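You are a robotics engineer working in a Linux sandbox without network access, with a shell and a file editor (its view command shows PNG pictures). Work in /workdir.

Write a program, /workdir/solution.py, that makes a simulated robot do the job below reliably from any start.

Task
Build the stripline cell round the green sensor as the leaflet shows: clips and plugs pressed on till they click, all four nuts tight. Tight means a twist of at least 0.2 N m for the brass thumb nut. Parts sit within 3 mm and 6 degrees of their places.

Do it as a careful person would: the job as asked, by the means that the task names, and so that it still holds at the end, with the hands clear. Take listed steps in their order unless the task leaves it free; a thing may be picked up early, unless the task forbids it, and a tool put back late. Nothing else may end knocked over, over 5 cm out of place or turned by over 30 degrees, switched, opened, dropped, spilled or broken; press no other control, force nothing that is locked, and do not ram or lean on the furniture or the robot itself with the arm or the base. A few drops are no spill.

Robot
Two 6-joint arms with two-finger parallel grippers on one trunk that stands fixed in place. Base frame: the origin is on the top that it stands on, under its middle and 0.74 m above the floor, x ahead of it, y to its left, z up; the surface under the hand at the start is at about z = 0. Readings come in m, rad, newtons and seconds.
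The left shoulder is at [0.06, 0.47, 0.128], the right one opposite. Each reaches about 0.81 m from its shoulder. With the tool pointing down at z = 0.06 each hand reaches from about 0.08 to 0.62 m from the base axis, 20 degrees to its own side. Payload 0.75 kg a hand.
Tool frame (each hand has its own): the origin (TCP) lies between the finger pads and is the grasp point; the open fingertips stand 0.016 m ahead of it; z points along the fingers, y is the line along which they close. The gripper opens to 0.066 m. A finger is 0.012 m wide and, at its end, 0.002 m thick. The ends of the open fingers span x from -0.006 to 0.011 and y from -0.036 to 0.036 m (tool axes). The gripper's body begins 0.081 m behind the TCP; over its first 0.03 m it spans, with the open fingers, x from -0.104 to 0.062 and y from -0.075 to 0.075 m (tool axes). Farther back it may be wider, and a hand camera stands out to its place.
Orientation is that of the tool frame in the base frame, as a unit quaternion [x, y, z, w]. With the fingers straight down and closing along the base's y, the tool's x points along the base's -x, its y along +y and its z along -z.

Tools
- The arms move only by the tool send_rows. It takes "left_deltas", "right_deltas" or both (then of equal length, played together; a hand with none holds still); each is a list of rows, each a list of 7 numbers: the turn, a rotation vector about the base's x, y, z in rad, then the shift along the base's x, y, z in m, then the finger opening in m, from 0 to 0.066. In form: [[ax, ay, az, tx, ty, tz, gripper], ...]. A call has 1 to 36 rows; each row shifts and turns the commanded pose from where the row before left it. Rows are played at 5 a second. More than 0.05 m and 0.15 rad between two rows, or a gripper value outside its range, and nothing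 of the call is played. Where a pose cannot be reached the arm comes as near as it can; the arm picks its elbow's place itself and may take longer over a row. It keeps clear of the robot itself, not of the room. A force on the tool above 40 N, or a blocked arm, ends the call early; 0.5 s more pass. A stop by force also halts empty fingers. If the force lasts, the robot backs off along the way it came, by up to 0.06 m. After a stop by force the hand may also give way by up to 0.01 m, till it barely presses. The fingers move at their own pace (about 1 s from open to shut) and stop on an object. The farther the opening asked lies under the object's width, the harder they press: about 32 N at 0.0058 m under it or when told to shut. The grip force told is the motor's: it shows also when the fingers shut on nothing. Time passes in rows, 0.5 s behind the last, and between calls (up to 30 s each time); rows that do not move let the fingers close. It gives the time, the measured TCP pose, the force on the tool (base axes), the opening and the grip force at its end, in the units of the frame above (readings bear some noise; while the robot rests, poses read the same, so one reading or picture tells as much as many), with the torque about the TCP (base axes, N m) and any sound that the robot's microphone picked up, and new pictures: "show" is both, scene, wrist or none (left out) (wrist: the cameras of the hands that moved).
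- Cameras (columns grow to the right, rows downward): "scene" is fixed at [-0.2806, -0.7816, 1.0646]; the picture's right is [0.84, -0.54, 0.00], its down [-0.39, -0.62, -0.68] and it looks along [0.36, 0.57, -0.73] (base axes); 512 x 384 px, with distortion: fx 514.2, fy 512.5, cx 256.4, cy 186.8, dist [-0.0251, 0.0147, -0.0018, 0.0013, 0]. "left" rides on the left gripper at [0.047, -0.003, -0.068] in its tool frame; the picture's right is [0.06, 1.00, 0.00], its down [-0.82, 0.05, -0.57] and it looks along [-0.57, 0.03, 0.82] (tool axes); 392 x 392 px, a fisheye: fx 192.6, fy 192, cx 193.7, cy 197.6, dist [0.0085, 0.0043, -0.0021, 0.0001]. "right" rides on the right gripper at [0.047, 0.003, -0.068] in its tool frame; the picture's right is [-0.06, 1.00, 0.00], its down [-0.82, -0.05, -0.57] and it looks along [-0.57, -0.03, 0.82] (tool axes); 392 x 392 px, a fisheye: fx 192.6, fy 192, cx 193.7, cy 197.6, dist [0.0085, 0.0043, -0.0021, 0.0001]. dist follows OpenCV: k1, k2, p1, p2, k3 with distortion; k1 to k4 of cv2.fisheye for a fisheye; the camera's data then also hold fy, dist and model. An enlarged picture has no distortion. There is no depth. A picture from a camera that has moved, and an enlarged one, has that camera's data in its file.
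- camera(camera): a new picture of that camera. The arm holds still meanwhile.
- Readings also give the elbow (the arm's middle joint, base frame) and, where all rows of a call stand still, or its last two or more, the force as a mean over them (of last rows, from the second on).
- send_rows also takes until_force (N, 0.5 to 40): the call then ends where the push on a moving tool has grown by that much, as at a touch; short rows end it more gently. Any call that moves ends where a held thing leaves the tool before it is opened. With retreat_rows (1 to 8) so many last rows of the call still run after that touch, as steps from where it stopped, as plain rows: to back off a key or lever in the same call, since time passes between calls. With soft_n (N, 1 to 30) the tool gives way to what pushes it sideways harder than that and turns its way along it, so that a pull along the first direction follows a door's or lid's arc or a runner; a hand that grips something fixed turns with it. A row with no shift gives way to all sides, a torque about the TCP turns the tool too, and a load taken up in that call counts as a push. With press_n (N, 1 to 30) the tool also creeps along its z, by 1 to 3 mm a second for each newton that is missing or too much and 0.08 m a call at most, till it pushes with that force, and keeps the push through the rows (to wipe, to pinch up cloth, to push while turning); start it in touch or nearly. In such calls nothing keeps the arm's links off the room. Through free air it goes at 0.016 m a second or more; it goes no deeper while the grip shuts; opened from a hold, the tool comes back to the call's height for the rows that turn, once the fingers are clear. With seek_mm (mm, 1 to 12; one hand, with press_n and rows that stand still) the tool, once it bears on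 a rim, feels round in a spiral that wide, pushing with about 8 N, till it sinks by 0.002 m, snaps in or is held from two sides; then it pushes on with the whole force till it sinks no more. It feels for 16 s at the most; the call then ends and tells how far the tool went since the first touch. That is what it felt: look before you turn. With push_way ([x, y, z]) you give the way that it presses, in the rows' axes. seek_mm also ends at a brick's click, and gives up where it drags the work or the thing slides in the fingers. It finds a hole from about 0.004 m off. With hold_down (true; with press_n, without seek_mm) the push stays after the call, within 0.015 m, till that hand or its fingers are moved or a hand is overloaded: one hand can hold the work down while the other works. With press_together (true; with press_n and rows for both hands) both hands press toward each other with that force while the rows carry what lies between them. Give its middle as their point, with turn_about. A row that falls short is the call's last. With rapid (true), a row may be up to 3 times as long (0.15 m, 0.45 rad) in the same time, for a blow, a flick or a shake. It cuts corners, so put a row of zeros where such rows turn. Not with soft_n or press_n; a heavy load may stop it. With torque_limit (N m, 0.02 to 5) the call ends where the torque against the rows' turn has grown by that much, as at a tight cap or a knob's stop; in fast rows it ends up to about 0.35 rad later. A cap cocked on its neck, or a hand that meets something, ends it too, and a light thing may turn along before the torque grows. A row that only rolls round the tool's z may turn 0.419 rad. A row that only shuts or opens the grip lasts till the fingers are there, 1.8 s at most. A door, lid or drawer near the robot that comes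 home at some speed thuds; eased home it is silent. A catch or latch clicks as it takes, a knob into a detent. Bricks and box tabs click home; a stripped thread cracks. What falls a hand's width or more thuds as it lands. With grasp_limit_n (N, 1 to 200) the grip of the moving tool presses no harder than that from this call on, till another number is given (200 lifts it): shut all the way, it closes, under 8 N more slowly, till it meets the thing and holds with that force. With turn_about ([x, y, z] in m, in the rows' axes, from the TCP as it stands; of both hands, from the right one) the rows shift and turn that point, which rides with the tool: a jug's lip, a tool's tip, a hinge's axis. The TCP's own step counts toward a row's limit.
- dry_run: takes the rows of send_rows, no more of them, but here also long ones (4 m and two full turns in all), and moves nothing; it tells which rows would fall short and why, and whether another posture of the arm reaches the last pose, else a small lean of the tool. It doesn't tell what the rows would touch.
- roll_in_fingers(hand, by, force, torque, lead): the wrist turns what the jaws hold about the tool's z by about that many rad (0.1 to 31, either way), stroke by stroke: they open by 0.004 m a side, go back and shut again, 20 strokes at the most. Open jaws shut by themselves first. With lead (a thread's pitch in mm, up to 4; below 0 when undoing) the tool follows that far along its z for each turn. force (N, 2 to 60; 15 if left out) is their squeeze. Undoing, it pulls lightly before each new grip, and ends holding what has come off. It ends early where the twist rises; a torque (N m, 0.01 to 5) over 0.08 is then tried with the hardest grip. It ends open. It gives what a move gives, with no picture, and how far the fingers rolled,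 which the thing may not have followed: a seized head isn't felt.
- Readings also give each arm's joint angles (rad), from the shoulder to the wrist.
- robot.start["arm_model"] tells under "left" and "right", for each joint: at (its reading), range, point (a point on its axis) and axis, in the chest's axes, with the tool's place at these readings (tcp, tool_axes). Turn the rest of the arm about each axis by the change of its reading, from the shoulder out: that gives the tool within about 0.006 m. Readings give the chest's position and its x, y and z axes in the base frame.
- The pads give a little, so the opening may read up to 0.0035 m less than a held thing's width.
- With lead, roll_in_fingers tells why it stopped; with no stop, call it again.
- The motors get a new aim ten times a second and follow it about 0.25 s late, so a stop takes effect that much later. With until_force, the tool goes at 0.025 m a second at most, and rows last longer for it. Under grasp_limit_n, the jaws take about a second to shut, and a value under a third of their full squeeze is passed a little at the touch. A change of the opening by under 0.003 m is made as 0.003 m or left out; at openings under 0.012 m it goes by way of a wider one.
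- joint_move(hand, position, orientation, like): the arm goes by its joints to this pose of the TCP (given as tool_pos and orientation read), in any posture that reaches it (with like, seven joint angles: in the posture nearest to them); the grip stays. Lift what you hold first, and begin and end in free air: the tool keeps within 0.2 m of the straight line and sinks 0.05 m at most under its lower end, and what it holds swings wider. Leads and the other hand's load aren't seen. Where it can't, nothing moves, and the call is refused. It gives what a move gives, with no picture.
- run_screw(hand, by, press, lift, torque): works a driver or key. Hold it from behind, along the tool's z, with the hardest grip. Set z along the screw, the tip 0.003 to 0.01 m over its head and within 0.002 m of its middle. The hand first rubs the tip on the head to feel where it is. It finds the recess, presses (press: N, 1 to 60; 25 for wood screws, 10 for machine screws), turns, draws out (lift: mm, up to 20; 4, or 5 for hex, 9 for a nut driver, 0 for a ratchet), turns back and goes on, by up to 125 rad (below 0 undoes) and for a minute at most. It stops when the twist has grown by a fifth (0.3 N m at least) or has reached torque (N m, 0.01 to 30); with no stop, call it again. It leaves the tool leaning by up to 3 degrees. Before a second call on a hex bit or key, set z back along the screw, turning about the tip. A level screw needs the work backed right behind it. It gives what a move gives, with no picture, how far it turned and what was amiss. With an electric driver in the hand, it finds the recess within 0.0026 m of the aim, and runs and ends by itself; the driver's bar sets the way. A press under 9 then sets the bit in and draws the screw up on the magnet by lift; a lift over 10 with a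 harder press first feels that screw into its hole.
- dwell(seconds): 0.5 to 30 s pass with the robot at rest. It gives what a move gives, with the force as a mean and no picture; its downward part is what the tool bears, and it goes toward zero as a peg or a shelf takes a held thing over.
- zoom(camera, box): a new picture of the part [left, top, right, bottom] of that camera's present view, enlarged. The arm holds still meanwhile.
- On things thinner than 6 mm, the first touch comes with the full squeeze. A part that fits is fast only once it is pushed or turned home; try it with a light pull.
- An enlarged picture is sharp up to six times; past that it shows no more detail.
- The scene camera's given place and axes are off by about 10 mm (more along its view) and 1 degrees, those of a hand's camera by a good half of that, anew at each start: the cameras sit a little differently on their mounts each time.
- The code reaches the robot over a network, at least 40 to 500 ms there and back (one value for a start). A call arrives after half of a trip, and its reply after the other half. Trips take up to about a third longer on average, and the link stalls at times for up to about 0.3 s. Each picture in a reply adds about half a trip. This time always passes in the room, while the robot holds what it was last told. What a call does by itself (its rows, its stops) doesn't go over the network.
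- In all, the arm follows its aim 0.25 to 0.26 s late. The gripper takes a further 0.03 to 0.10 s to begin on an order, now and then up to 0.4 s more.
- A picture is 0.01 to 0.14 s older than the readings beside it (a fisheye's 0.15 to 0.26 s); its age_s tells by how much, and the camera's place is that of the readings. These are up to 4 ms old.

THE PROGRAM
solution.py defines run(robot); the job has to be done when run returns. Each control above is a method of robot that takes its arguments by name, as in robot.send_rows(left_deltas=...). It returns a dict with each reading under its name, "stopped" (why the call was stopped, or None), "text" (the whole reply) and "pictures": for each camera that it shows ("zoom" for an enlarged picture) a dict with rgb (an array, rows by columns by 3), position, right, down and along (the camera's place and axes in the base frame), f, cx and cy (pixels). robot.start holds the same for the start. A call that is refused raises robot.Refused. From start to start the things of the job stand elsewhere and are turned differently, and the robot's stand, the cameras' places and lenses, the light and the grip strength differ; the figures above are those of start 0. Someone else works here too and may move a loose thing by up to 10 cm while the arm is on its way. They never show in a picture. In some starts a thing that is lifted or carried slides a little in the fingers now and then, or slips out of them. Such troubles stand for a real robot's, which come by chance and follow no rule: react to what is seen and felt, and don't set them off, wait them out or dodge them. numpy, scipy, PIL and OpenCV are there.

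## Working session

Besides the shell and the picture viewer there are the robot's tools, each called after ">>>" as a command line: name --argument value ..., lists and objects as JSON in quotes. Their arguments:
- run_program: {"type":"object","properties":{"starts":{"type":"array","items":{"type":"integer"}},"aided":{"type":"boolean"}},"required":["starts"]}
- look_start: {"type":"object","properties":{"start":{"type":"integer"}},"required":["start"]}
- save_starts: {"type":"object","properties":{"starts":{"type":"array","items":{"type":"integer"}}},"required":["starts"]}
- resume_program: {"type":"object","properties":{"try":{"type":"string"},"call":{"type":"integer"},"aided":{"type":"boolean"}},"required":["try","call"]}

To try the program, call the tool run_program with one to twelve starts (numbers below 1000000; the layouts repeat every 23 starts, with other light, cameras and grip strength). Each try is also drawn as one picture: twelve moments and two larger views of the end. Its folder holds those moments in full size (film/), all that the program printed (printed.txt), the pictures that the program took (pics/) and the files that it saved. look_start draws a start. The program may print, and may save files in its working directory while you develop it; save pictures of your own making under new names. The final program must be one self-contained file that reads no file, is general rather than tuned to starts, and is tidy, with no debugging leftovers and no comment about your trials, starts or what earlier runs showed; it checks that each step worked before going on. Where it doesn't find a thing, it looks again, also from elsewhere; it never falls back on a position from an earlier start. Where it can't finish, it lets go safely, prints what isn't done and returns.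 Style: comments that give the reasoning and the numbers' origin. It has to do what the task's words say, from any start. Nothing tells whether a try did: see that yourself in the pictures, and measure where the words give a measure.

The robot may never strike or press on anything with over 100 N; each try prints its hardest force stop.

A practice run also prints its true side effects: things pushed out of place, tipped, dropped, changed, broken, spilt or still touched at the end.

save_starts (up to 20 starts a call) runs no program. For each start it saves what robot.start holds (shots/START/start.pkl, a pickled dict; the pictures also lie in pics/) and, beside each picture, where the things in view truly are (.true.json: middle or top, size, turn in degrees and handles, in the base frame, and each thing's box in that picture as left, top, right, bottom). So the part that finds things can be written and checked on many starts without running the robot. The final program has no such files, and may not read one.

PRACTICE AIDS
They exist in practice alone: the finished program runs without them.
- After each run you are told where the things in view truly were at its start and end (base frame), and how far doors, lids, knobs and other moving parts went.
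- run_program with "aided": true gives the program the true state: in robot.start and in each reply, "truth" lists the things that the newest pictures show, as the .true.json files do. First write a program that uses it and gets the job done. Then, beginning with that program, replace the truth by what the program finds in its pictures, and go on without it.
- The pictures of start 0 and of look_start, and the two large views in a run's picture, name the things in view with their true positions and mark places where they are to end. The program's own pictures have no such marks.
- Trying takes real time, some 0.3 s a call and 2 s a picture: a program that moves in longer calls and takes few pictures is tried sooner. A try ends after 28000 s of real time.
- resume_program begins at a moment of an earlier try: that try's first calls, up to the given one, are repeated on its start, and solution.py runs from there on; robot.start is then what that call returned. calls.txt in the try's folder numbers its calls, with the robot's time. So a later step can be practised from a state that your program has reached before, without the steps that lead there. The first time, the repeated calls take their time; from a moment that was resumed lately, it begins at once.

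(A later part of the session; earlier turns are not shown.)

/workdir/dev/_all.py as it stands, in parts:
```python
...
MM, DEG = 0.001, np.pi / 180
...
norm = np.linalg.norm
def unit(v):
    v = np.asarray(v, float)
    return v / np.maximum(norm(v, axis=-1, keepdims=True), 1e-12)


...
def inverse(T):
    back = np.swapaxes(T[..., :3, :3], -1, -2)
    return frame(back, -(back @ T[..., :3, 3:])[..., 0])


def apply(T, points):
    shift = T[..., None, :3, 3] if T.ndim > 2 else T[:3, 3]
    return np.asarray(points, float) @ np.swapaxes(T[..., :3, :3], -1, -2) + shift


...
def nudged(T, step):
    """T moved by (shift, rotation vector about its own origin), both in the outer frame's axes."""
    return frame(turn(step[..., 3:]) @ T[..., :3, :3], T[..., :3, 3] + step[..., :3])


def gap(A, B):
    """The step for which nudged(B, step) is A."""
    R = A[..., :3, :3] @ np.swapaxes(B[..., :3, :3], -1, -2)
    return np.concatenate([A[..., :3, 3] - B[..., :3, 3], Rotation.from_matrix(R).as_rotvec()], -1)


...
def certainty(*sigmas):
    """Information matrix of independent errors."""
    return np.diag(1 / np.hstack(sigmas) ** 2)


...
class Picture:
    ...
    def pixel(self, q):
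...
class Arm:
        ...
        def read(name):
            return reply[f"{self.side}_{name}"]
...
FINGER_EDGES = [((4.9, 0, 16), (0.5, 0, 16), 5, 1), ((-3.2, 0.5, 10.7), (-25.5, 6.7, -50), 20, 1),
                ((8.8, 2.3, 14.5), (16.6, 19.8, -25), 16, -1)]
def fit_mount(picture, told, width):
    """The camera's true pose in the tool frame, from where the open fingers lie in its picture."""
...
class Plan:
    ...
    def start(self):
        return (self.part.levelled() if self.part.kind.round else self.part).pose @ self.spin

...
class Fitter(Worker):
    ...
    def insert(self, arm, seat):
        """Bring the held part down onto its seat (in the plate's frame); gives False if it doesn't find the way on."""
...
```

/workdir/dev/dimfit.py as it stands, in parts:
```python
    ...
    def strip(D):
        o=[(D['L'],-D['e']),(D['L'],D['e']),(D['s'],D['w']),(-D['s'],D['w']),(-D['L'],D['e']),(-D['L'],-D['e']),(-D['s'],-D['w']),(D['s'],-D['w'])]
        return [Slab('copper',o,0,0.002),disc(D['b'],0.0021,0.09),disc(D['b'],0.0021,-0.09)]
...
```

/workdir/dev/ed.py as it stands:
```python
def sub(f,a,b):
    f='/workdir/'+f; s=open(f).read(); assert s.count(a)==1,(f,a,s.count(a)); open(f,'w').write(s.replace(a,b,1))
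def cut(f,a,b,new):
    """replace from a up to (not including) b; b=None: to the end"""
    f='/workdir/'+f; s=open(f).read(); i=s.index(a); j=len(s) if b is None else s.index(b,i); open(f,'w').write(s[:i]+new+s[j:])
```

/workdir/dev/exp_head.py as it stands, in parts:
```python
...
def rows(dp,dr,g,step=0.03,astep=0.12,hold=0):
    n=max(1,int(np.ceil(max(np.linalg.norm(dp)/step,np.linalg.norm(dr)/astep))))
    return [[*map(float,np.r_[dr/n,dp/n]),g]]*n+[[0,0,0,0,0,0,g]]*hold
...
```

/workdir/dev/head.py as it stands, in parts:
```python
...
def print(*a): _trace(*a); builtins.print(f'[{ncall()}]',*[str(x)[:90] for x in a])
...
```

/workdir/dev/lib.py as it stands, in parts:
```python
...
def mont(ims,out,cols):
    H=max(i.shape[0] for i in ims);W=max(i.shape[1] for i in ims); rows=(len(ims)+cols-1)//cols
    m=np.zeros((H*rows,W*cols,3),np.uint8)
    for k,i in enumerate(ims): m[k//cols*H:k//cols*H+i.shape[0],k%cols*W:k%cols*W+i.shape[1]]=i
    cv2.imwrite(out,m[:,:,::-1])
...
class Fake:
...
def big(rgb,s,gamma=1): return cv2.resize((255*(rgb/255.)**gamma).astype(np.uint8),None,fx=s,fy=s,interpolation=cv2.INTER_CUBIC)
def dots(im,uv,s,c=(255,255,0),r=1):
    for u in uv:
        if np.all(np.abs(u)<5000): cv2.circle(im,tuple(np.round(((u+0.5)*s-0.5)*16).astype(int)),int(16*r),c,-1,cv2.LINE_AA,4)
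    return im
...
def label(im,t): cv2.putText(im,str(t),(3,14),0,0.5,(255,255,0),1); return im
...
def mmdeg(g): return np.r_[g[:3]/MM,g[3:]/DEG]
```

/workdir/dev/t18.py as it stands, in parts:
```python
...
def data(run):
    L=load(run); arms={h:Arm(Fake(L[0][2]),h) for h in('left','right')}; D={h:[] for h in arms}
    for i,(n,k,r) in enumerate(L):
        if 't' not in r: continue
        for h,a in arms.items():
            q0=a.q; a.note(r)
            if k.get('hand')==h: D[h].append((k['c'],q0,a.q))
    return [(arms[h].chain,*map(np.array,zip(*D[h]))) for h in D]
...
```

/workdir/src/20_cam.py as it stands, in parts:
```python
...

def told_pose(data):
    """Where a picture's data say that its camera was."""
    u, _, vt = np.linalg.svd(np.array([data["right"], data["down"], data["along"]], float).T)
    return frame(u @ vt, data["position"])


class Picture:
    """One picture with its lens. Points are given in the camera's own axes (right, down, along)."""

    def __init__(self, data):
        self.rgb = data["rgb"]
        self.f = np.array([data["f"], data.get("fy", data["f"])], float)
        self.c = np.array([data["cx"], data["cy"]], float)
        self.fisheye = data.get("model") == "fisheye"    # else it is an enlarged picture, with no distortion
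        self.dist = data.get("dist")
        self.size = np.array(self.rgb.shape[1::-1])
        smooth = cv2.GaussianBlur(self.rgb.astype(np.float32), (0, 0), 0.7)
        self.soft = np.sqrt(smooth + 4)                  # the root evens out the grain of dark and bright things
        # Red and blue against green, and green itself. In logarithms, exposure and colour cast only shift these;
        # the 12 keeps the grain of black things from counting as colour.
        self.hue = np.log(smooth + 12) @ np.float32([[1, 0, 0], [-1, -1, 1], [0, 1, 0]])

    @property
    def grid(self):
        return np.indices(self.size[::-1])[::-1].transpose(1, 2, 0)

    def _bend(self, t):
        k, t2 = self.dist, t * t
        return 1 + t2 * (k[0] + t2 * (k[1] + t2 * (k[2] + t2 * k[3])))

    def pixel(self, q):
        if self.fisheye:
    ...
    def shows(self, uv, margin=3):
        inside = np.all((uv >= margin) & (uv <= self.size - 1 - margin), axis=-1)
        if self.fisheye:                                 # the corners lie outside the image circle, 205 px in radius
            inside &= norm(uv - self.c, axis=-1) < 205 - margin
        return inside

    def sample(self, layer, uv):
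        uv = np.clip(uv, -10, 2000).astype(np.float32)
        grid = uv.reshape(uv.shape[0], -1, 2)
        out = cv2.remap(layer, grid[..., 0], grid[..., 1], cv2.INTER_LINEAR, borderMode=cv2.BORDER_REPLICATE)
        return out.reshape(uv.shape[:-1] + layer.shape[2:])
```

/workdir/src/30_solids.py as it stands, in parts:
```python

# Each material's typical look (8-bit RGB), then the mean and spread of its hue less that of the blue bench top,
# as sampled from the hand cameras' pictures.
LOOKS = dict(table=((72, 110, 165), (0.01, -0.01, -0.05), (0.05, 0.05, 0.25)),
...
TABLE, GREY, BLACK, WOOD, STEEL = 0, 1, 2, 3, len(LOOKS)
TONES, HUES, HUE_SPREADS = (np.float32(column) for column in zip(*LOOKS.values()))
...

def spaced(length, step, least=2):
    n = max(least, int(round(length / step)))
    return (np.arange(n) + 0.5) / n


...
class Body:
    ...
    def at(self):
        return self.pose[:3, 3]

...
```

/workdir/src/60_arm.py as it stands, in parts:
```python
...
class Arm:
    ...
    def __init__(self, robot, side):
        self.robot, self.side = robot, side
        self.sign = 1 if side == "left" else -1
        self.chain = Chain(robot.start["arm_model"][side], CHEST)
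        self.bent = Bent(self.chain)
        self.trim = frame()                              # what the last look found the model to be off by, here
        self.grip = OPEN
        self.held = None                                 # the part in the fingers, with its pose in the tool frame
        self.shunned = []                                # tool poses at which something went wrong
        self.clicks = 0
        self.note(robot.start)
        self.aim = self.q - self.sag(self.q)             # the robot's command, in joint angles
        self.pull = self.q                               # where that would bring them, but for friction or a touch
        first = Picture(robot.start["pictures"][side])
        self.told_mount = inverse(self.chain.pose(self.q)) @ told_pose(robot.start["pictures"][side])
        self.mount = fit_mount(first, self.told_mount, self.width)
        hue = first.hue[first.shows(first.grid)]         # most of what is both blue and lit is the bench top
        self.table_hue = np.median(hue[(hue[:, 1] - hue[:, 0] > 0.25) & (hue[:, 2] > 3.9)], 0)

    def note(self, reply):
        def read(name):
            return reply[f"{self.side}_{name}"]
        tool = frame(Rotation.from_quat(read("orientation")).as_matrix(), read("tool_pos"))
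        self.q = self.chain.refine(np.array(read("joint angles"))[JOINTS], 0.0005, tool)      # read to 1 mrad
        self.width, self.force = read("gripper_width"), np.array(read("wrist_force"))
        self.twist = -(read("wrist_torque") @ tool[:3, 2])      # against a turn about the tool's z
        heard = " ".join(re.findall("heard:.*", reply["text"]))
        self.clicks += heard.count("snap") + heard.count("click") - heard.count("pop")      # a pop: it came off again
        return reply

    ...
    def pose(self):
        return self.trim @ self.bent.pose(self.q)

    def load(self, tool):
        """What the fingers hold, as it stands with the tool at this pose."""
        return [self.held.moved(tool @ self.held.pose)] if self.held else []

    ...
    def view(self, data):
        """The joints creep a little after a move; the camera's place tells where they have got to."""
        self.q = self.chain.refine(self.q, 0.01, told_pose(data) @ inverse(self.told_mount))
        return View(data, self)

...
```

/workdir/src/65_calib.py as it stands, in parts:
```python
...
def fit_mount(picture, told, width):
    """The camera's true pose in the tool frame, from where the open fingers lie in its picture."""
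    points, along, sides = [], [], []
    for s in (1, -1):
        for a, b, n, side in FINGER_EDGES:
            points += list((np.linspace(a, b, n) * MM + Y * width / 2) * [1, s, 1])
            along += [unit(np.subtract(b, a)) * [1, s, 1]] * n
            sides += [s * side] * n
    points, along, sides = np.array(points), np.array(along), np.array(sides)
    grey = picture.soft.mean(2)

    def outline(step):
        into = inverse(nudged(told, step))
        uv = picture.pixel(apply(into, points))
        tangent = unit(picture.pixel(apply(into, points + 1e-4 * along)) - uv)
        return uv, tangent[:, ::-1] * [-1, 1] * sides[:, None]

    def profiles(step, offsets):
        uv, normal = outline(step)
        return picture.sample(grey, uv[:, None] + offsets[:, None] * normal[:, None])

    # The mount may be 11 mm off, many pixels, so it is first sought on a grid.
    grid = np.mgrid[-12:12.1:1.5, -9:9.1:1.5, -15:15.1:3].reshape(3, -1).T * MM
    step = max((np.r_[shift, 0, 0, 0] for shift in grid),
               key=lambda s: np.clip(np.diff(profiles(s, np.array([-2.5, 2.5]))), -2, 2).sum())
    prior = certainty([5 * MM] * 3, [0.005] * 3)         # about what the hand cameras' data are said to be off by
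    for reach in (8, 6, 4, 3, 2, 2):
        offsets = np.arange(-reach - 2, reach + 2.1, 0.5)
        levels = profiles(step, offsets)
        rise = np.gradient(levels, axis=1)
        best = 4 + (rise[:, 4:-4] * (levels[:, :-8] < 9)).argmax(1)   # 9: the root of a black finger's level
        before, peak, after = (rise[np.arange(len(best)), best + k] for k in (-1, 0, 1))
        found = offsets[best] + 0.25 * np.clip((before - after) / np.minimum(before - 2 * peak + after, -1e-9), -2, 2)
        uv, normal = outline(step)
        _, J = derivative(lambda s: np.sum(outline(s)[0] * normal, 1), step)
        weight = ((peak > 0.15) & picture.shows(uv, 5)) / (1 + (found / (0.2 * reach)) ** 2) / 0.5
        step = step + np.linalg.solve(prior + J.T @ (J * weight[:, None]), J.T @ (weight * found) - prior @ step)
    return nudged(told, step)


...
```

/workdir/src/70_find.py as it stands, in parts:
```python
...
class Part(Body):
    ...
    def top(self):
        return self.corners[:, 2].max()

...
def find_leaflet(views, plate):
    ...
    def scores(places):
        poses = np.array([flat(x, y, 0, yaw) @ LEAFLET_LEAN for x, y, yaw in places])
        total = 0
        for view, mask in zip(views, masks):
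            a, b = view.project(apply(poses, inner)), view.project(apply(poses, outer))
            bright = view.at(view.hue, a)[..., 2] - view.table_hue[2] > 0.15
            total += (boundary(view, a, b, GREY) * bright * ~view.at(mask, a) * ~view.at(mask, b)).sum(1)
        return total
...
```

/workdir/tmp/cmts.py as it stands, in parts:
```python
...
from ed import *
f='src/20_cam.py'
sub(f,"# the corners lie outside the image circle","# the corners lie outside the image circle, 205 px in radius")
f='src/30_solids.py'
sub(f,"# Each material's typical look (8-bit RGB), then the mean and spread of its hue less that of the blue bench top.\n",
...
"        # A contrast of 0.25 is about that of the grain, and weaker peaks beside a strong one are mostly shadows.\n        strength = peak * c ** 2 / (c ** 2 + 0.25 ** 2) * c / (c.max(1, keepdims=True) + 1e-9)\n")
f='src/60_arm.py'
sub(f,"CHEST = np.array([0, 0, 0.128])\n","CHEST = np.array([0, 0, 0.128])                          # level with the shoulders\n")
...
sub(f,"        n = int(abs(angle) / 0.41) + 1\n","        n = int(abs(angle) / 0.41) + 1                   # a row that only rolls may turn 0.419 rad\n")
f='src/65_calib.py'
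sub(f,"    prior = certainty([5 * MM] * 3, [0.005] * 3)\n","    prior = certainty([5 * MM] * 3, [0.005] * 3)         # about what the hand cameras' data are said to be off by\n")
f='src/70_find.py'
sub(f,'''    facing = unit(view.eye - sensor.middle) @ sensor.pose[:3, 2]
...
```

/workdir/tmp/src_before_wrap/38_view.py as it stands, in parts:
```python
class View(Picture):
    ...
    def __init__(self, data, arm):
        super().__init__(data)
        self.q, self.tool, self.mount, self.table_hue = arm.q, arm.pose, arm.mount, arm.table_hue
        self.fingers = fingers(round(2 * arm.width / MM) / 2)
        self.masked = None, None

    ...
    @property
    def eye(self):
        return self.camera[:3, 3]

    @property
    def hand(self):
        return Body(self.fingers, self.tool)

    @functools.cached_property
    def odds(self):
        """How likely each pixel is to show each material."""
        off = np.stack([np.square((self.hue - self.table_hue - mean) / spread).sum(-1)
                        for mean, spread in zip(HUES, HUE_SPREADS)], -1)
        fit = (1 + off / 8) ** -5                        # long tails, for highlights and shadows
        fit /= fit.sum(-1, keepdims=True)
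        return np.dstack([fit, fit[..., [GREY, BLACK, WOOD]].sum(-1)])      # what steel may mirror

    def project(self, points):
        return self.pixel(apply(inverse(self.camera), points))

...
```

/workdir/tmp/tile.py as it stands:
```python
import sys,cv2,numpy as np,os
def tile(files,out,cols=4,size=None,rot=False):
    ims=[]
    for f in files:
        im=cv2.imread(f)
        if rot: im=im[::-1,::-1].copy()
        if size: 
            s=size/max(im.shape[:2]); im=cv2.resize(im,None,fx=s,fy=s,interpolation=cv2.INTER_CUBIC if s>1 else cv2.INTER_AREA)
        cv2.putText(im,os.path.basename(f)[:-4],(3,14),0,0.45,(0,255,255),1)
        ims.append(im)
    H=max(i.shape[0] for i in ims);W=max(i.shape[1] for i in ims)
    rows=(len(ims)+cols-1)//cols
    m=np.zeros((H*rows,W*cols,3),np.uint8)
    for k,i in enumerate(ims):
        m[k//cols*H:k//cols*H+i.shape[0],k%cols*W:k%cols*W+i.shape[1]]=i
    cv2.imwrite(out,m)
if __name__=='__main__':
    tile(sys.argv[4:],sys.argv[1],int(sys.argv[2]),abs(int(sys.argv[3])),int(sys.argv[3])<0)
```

View /workdir/tmp/m.png

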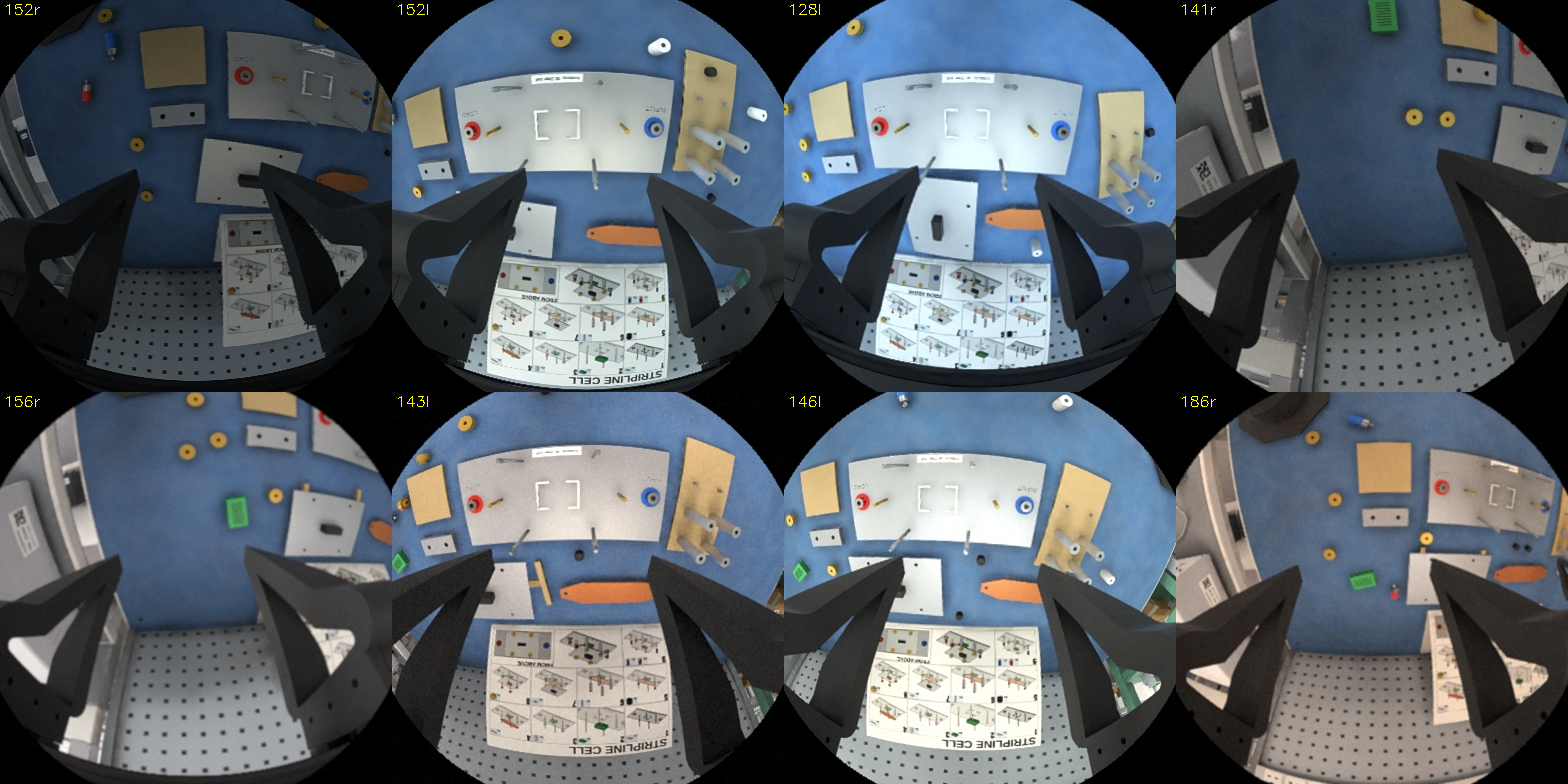

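View /workdir/tmp/m2.png

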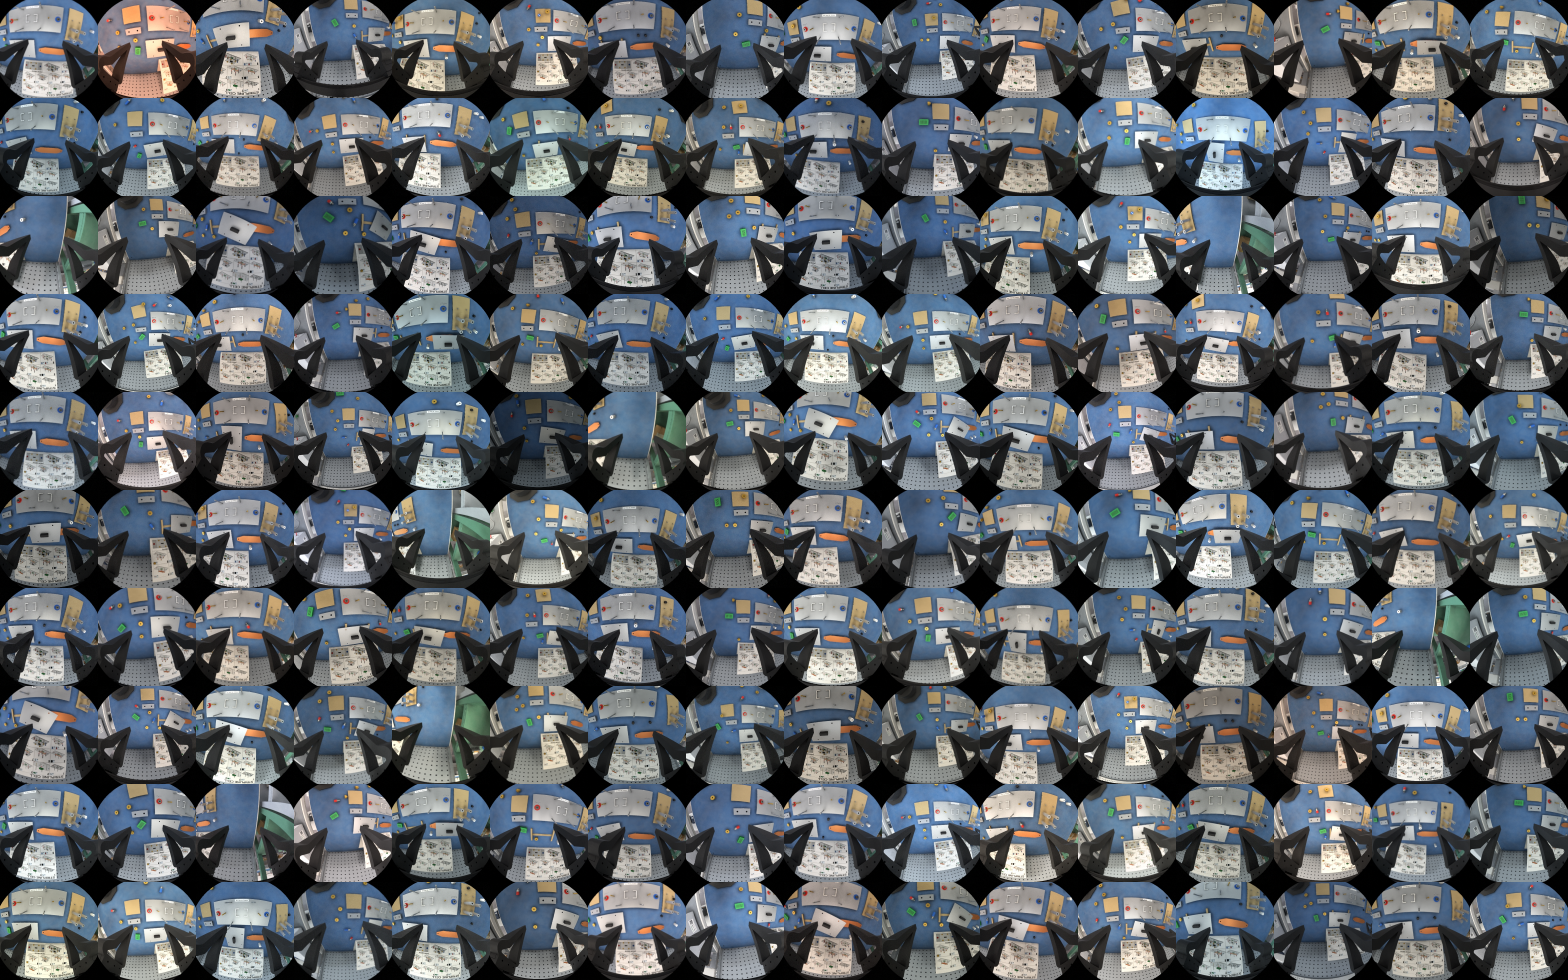

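```bash
cd /workdir && cut -c1-170 runs/056_start111/trace.txt | sed -n '1,200p' | grep -nE 'CP|take|seen|held|Troub' | tail -14; ls runs/056_start111/pics/*zoom.png | tail -14 | xargs -n1 basename | tr '\n' ' '; python tmp/tile.py tmp/m.png 5 310 $(ls runs/056_start111/pics/*.png | tail -15)
```

```text
4:[46] take sensor r direct 0.35 0 0 [0.375, -0.392, 0.01]
5:[54]   held [-0.1  0.1 -0.2 -0.1] [0.64, 0.64, 0.64] w 34.8
13:[67]   seen sensor r [-1.1  0.4  0.1  0.5 -0.2] 0.73 U 11.76
14:[67] CP insulator0 155 568
15:[71]   seen insulator l [ 1.   0.9  1.7  0.  -0.4] 0.76 U 1.14
16:[71] take insulator l direct 0.31 0 0 [0.177, 0.144, 0.018]
17:[81]   held [ 0.1 -0.  -0.   0. ] [0.06, 0.06, 0.06] w 18.9
22:[90]   held [-0.2  0.  -0.1 -0.1] [0.07, 0.07, 0.07] w 18.9
27:[99]   held [ 0.1  0.   0.1 -0. ] [0.06, 0.06, 0.06] w 18.9
32:[108]   held [-0.1  0.   0.  -0. ] [0.06, 0.06, 0.06] w 18.9
37:[117]   held [-0.1 -0.   0.  -0.1] [0.06, 0.06, 0.06] w 18.9
42:[126]   held [ 3.4 -0.  -3.4  1.3] [0.08, 0.08, 0.08] w 18.9
47:[135]   held [ 0.2  0.  -0.1  0. ] [0.07, 0.07, 0.07] w 18.9
52:[145]   held [ 5.2 -0.1 -5.5  2.2] [0.16, 0.16, 0.16] w 18.9
100_zoom.png 109_zoom.png 110_zoom.png 119_zoom.png 120_zoom.png 129_zoom.png 130_zoom.png 139_zoom.png 140_zoom.png 149_zoom.png 150_zoom.png 159_zoom.png 160_zoom.png 170_zoom.png 
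```

View /workdir/tmp/m.png

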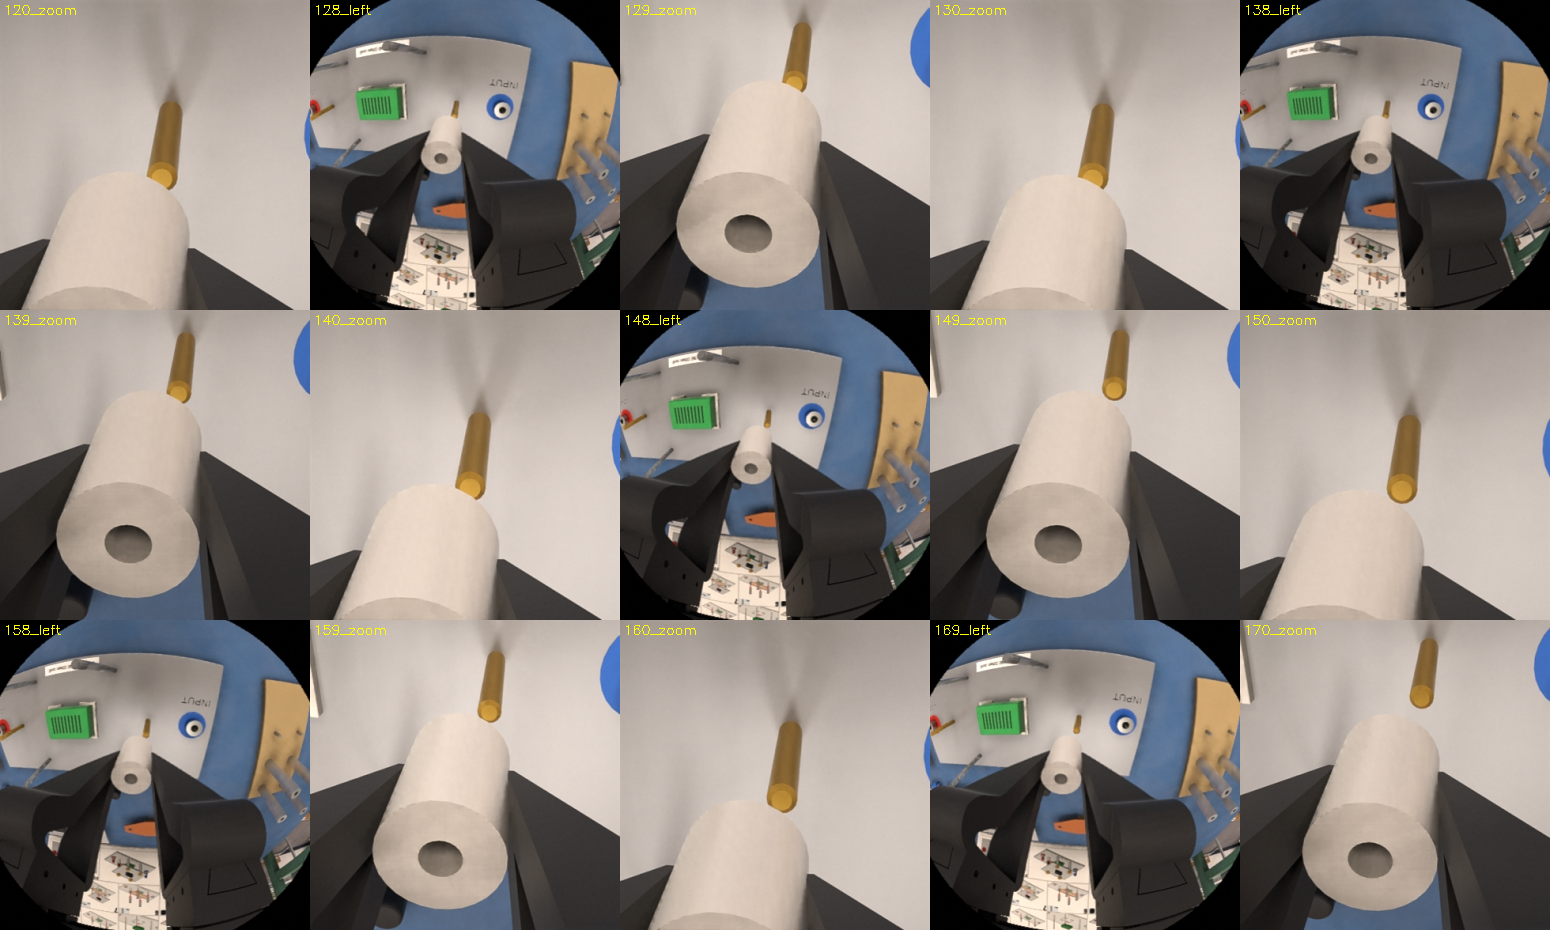

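```bash
cd /workdir && cat > tmp/e1.py <<'EOF'
import sys; sys.path.insert(0,'dev')
from ed import *
f='src/20_cam.py'
sub(f,'''class Picture:
    """One picture with its lens. Points are given in the camera's own axes (right, down, along)."""

    def __init__(self, data):
        self.rgb = data["rgb"]
''','''class Picture:
    """One picture with its lens. Points are given in the camera's own axes (right, down, along)."""
    BENCH_TOP = np.float32([76, 101, 134])               # its blue in a camera with a middling cast and exposure

    def __init__(self, data, gains=np.ones(3)):
        self.rgb = data["rgb"]
''')
cut(f,'''        smooth = cv2.GaussianBlur(self.rgb.astype''','''    @property
    def grid(self):''','''        raw = cv2.GaussianBlur(self.rgb.astype(np.float32), (0, 0), 0.7)
        smooth = raw * np.float32(gains)
        # A channel that is burnt out is taken to be as bright as any other, so that white stays white.
        smooth += np.clip((raw - 240) / 10, 0, 1) * (smooth.max(-1, keepdims=True) - smooth)
        self.soft = np.sqrt(smooth + 4)                  # the root evens out the grain of dark and bright things
        # Red and blue against green, and green itself, all against the bench top. In logarithms, shade shifts only
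        # the last; the 12 keeps the grain of black things from counting as colour.
        self.hue = np.log((smooth + 12) / (self.BENCH_TOP + 12)) @ np.float32([[1, 0, 0], [-1, -1, 1], [0, 1, 0]])

    def balance(self):
        """Gains for red, green and blue that undo the camera's cast and exposure; the picture must show the bench.

        Whatever the cast, the bench top is the bluest of all large things, and bluer than grey by 0.5.
        """
        lit = self.shows(self.grid, 12)
        blueness = self.hue[lit, 1] - self.hue[lit, 0]
        return self.BENCH_TOP / np.median(self.rgb[lit][blueness > np.percentile(blueness, 90) - 0.25], 0)

''')
f='src/38_view.py'
sub(f,'''        super().__init__(data)
        self.q, self.tool, self.mount, self.table_hue = arm.q, arm.pose, arm.mount, arm.table_hue
''','''        super().__init__(data, arm.gains)
        self.q, self.tool, self.mount = arm.q, arm.pose, arm.mount
''')
sub(f,'''        off = np.stack([np.square((self.hue - self.table_hue - mean) / spread).sum(-1)
                        for mean, spread in zip(HUES, HUE_SPREADS)], -1)
''','''        off = np.stack([np.square((self.hue - mean) / spread).sum(-1) for mean, spread in zip(HUES, HUE_SPREADS)], -1)
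''')
f='src/60_arm.py'
cut(f,'''        first = Picture(robot.start["pictures"][side])''','''    def note(self, reply):''','''        first = robot.start["pictures"][side]
        self.gains = Picture(first).balance()
        self.told_mount = inverse(self.chain.pose(self.q)) @ told_pose(first)
        self.mount = fit_mount(Picture(first, self.gains), self.told_mount, self.width)

''')
sub('src/70_find.py',"view.at(view.hue, a)[..., 2] - view.table_hue[2] > 0.15","view.at(view.hue, a)[..., 2] > 0.15")
sub('src/30_solids.py',"""then the mean and spread of its hue less that of the blue bench top,
# as sampled from the hand cameras' pictures.""","""then the mean and spread of its hue, as sampled from pictures.""")
EOF
cat > dev/t93.py <<'EOF'
import sys; sys.path.insert(0,'/workdir/dev')
from lib import *
out={}
for s in sorted(int(d.split('/')[-1]) for d in glob.glob('/workdir/shots/*')):
    F=Fake(pickle.load(open(f'/workdir/shots/{s}/start.pkl','rb')))
    for c in('left','right'):
        a=Arm(F,c); out[f'{s}{c[0]}']=(mmdeg(gap(a.mount,a.told_mount)),getattr(a,'gains',None),a.mount)
pickle.dump(out,open(sys.argv[1],'wb'))
EOF
time python dev/t93.py tmp/mount_old.pkl; python tmp/e1.py; grep -n table_hue src/*; python dev/t93.py tmp/mount_new.pkl; python - <<'EOF'
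import pickle,numpy as np
np.set_printoptions(precision=2,suppress=True,linewidth=170)
A,B=(pickle.load(open(f'/workdir/tmp/mount_{n}.pkl','rb')) for n in('old','new'))
K=list(A); d=np.array([B[k][0]-A[k][0] for k in K]); G=np.array([B[k][1] for k in K])
print(np.percentile(np.abs(d),[50,90,100],0)); print([(K[i],d[i,:3].round(1).tolist()) for i in np.argsort(-np.abs(d[:,:3]).max(1))[:5]])
M=np.array([B[k][0] for k in K]); print('mount',np.percentile(M,[0,2,50,98,100],0))
print(np.percentile(G,[0,2,50,98,100],0),B['104r'][1],B['152r'][1],B['128l'][1])
EOF
```

```text
[[0.01 0.01 0.01 0.01 0.01 0.  ]
 [0.02 0.03 0.03 0.01 0.02 0.01]
 [0.04 0.1  0.09 0.03 0.03 0.06]]
[('179l', [0.0, -0.1, -0.0]), ('148r', [-0.0, 0.0, -0.1]), ('167l', [0.0, -0.1, -0.0]), ('193r', [0.0, 0.1, 0.0]), ('154l', [-0.0, 0.0, 0.1])]
mount [[-11.28  -9.21 -13.84  -0.66  -0.54  -0.83]
 [ -8.77  -5.57  -9.31  -0.58  -0.43  -0.62]
 [ -0.38   0.2    0.84  -0.1    0.02   0.01]
 [  9.93   7.02  14.29   0.42   0.37   0.56]
 [ 12.32  10.8   19.61   0.56   0.48   0.77]]
[[0.57 0.73 0.69]
 [0.74 0.74 0.76]
 [1.01 1.   0.99]
 [1.38 1.38 1.35]
 [2.62 2.3  2.16]] [0.57 0.79 0.96] [2.62 2.3  2.16] [0.88 0.76 0.69]
real	0m50.658s
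user	0m50.054s
sys	0m0.792s
```

```bash
cd /workdir && python - <<'EOF'
import sys; sys.path.insert(0,'dev')
from ed import *
sub('src/65_calib.py','''    # The mount may be 11 mm off, many pixels, so it is first sought on a grid.
    grid = np.mgrid[-12:12.1:1.5, -9:9.1:1.5, -15:15.1:3].reshape(3, -1).T * MM''','''    # The mount is some 5 mm off each way, many pixels, so it is first sought on a grid up to four times that.
    grid = np.mgrid[-18:18.1:1.5, -13.5:13.6:1.5, -21:21.1:3].reshape(3, -1).T * MM''')
EOF
cat runs/056_start111/pics/129_zoom.json | cut -c1-600; echo; cat runs/056_start111/pics/128_left.json | cut -c1-700; echo; time python dev/t93.py tmp/mount_new2.pkl; python - <<'EOF'
import pickle,numpy as np
np.set_printoptions(precision=2,suppress=True,linewidth=170)
A,B=(pickle.load(open(f'/workdir/tmp/mount_{n}.pkl','rb')) for n in('new','new2'))
K=list(A); d=np.array([B[k][0]-A[k][0] for k in K])
print(np.percentile(np.abs(d),[50,90,100],0)); print([(K[i],d[i,:3].round(1).tolist()) for i in np.argsort(-np.abs(d[:,:3]).max(1))[:5]])
print([(k,B[k][0][:3].round(0).tolist()) for k in sorted(K,key=lambda k:-np.linalg.norm(B[k][0][:3]/[4.5,3,5]))[:8]])
EOF
```

```text
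{"position": [0.2451, 0.0639, 0.1805], "right": [-0.1176, 0.9931, -0.0091], "down": [0.8259, 0.1028, 0.5543], "along": [0.5513, 0.0576, -0.8323], "f": 667.0, "cx": 259.8, "cy": 284.6, "age_s": 0.207}

{"position": [0.2451, 0.0638, 0.1805], "right": [-0.1176, 0.9931, -0.0091], "down": [0.8259, 0.1029, 0.5543], "along": [0.5513, 0.0576, -0.8323], "f": 192.6, "cx": 193.7, "cy": 197.6, "fy": 192.0, "dist": [0.0085, 0.0043, -0.0021, 0.0001], "model": "fisheye", "age_s": 0.205}

[[ 0.    0.    0.    0.    0.    0.  ]
 [ 0.    0.    0.    0.    0.    0.  ]
 [ 4.78  4.62 10.77  0.75  0.33  1.1 ]]
[('202l', [4.8, 2.7, -10.8]), ('130r', [-2.9, -4.6, 9.8]), ('174l', [-0.0, -0.0, -0.0]), ('176r', [-0.0, 0.0, -0.0]), ('2l', [0.0, 0.0, 0.0])]
[('130r', [-11.0, -4.0, 22.0]), ('143l', [-9.0, 7.0, 16.0]), ('176r', [-6.0, 2.0, 20.0]), ('15l', [11.0, 2.0, -14.0]), ('174l', [2.0, 11.0, -1.0]), ('202l', [15.0, -2.0, -5.0]), ('166r', [-8.0, -1.0, 15.0]), ('138r', [-3.0, -7.0, 12.0])]
real	2m14.106s
user	2m13.097s
sys	0m1.087s
```

```bash
cd /workdir && cat > dev/t94.py <<'EOF'
import sys; sys.path.insert(0,'/workdir/dev')
from lib import *
A,B=(pickle.load(open(f'/workdir/tmp/mount_{n}.pkl','rb')) for n in('new','new2'))
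ims=[]
for k in sys.argv[1:]:
    st=pickle.load(open(f'/workdir/shots/{k[:-1]}/start.pkl','rb')); c='left' if k[-1]=='l' else 'right'; p=Picture(st['pictures'][c]); w=st[c+'_gripper_width']
    im=big(p.rgb,2,0.6)
    for D,col in((A,(255,0,0)),(B,(0,255,0))):
        pts=np.vstack([(np.linspace(a,b,n)*MM+Y*w/2)*[1,s,1] for s in(1,-1) for a,b,n,_ in FINGER_EDGES])
        dots(im,p.pixel(apply(inverse(D[k][2]),pts)),2,col,1.3)
    ims.append(label(im[250:720].copy(),k))
mont(ims,'/workdir/tmp/m.png',2)
EOF
python dev/t94.py 202l 130r 176r 143l
```

```text
(no output)
```

View /workdir/tmp/m.png

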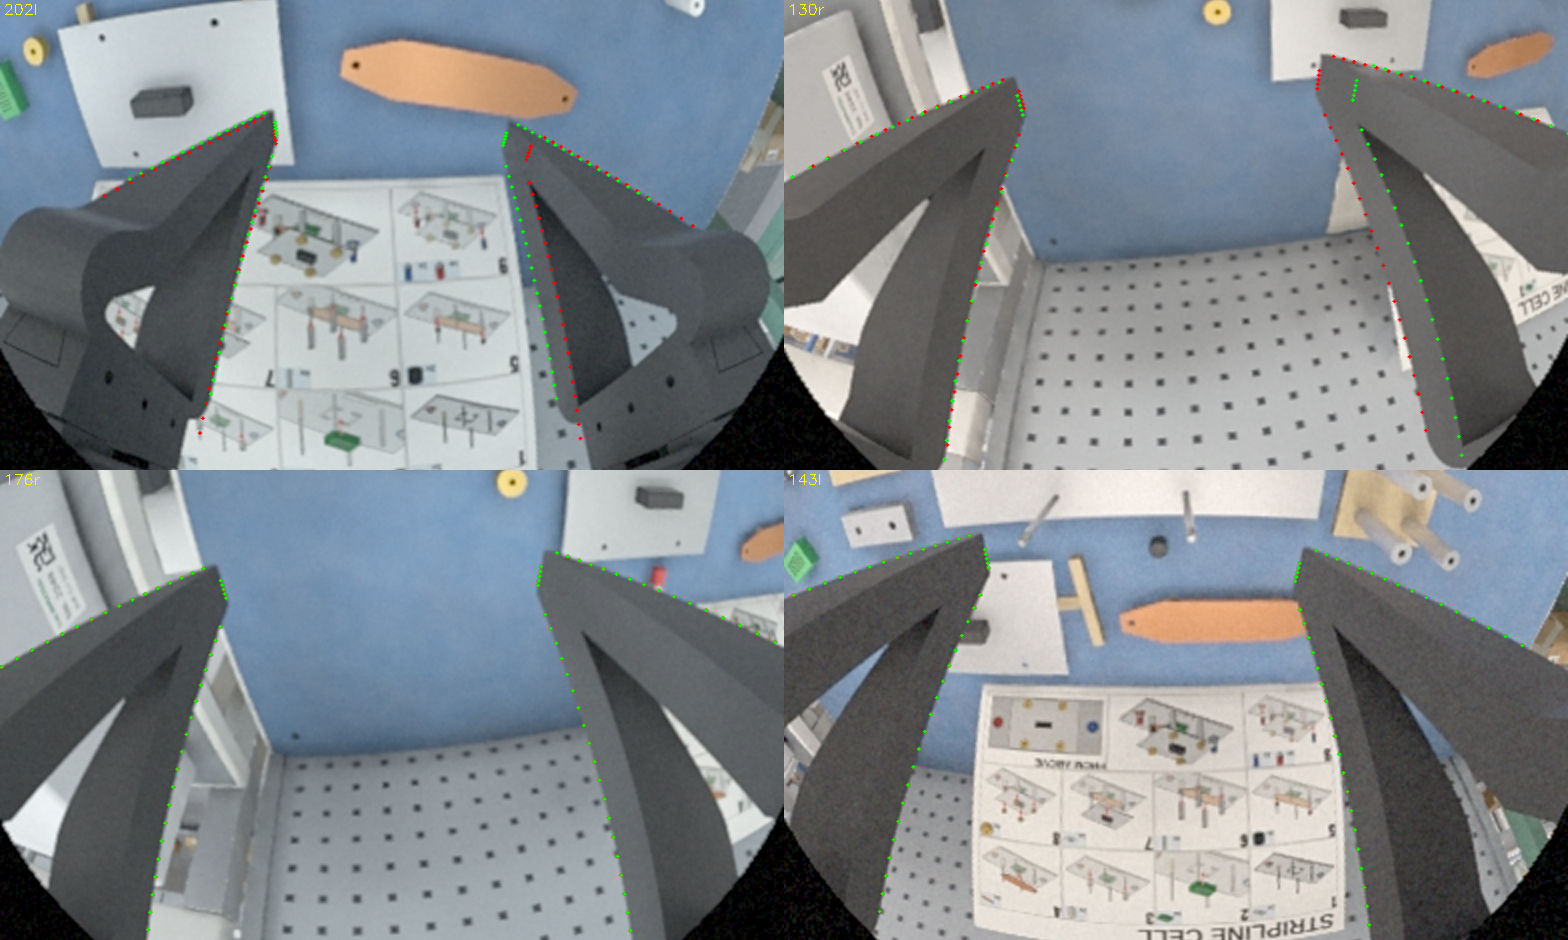

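```bash
cd /workdir && cat > tmp/e2.py <<'EOF'
import sys; sys.path.insert(0,'dev')
from ed import *
v=open('src/38_view.py').read(); i=v.index('    @functools.cached_property'); j=v.index('    def project(')
odds=v[i:j]; open('src/38_view.py','w').write(v[:i]+v[j:])
sub('src/20_cam.py','''    @property
    def grid(self):''',odds+'''    @property
    def grid(self):''')
s=open('src/30_solids.py').read(); j=s.index('def spaced(')
looks=s[:j].strip('\n'); open('src/30_solids.py','w').write('\n\n'+s[j:])
sub('src/20_cam.py','''def told_pose(data):''',looks+'\n\n\ndef told_pose(data):')
f='src/65_calib.py'
cut(f,'''    grey = picture.soft.mean(2)
''','''        before, peak, after =''','''    layers = np.dstack([picture.soft.mean(2), picture.odds[..., BLACK]])

    def outline(step):
        into = inverse(nudged(told, step))
        uv = picture.pixel(apply(into, points))
        tangent = unit(picture.pixel(apply(into, points + 1e-4 * along)) - uv)
        return uv, tangent[..., ::-1] * [-1, 1] * sides[:, None]

    def profiles(step, offsets):
        """Brightness across each edge, outward, and how likely black ends within 2 px: a finger has inner edges too."""
        uv, normal = (rows[..., None, :] for rows in outline(step))
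        here, inside, outside = (picture.sample(layers, uv + (offsets[:, None] + px) * normal) for px in (0, -2, 2))
        return here[..., 0], inside[..., 1] * (1 - outside[..., 1])

    # The mount is some 5 mm off each way, many pixels, so it is first sought on a grid up to four times that.
    grid = np.mgrid[-18:18.1:1.5, -13.5:13.6:1.5, -21:21.1:3, 0:1, 0:1, 0:1].reshape(6, -1).T * MM
    step = grid[profiles(grid, np.array([-1, 1]))[1].max(-1).sum(-1).argmax()]
    prior = certainty([5 * MM] * 3, [0.005] * 3)         # about what the hand cameras' data are said to be off by
    for reach in (8, 6, 4, 3, 2, 2):
        offsets = np.arange(-reach - 0.5, reach + 0.6, 0.5)
        levels, ends = profiles(step, offsets)
        rise = np.gradient(levels, axis=1)
        best = 1 + (rise * (ends > 0.25))[:, 1:-1].argmax(1)
''')
EOF
python tmp/e2.py; sed -n 1,52p src/65_calib.py | tail -28; cp tmp/mount_new2.pkl tmp/mount_wide.pkl; cp tmp/mount_new.pkl tmp/mount_narrow.pkl; time python dev/t93.py tmp/mount_new2.pkl; python - <<'EOF'
import pickle,numpy as np
np.set_printoptions(precision=2,suppress=True,linewidth=170)
for o in('narrow','wide'):
    A,B=(pickle.load(open(f'/workdir/tmp/mount_{n}.pkl','rb')) for n in(o,'new2'))
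    K=list(A); d=np.array([B[k][0]-A[k][0] for k in K])
    print(np.percentile(np.abs(d),[50,90,98],0)); print([(K[i],d[i,:3].round(1).tolist()) for i in np.argsort(-np.abs(d[:,:3]).max(1))[:5]])
EOF
```

```text
        uv = picture.pixel(apply(into, points))
        tangent = unit(picture.pixel(apply(into, points + 1e-4 * along)) - uv)
        return uv, tangent[..., ::-1] * [-1, 1] * sides[:, None]

    def profiles(step, offsets):
        """Brightness across each edge, outward, and how likely black ends within 2 px: a finger has inner edges too."""
        uv, normal = (rows[..., None, :] for rows in outline(step))
        here, inside, outside = (picture.sample(layers, uv + (offsets[:, None] + px) * normal) for px in (0, -2, 2))
        return here[..., 0], inside[..., 1] * (1 - outside[..., 1])

    # The mount is some 5 mm off each way, many pixels, so it is first sought on a grid up to four times that.
    grid = np.mgrid[-18:18.1:1.5, -13.5:13.6:1.5, -21:21.1:3, 0:1, 0:1, 0:1].reshape(6, -1).T * MM
    step = grid[profiles(grid, np.array([-1, 1]))[1].max(-1).sum(-1).argmax()]
    prior = certainty([5 * MM] * 3, [0.005] * 3)         # about what the hand cameras' data are said to be off by
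    for reach in (8, 6, 4, 3, 2, 2):
        offsets = np.arange(-reach - 0.5, reach + 0.6, 0.5)
        levels, ends = profiles(step, offsets)
        rise = np.gradient(levels, axis=1)
        best = 1 + (rise * (ends > 0.25))[:, 1:-1].argmax(1)
        before, peak, after = (rise[np.arange(len(best)), best + k] for k in (-1, 0, 1))
        found = offsets[best] + 0.25 * np.clip((before - after) / np.minimum(before - 2 * peak + after, -1e-9), -2, 2)
        uv, normal = outline(step)
        _, J = derivative(lambda s: np.sum(outline(s)[0] * normal, 1), step)
        weight = ((peak > 0.15) & picture.shows(uv, 5)) / (1 + (found / (0.2 * reach)) ** 2) / 0.5
        step = step + np.linalg.solve(prior + J.T @ (J * weight[:, None]), J.T @ (weight * found) - prior @ step)
    return nudged(told, step)


[[0.01 0.01 0.01 0.01 0.01 0.  ]
 [0.02 0.03 0.04 0.02 0.02 0.01]
 [0.05 0.1  0.05 0.05 0.04 0.02]]
[('202l', [4.8, 2.7, -10.8]), ('156r', [2.6, 4.1, -8.7]), ('140l', [-0.0, 0.2, 0.0]), ('163l', [-0.1, 0.1, 0.0]), ('2l', [-0.1, 0.1, -0.0])]
[[0.01 0.01 0.01 0.01 0.01 0.  ]
 [0.02 0.03 0.04 0.02 0.02 0.01]
 [0.05 0.1  0.05 0.05 0.04 0.02]]
[('130r', [2.9, 4.6, -9.8]), ('156r', [2.6, 4.1, -8.7]), ('140l', [-0.0, 0.2, 0.0]), ('163l', [-0.1, 0.1, 0.0]), ('2l', [-0.1, 0.1, -0.0])]
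real	0m46.293s
user	0m45.824s
sys	0m2.475s
```

```bash
cd /workdir && python dev/t94.py 156r 202l 130r 140l
```

```text
(no output)
```

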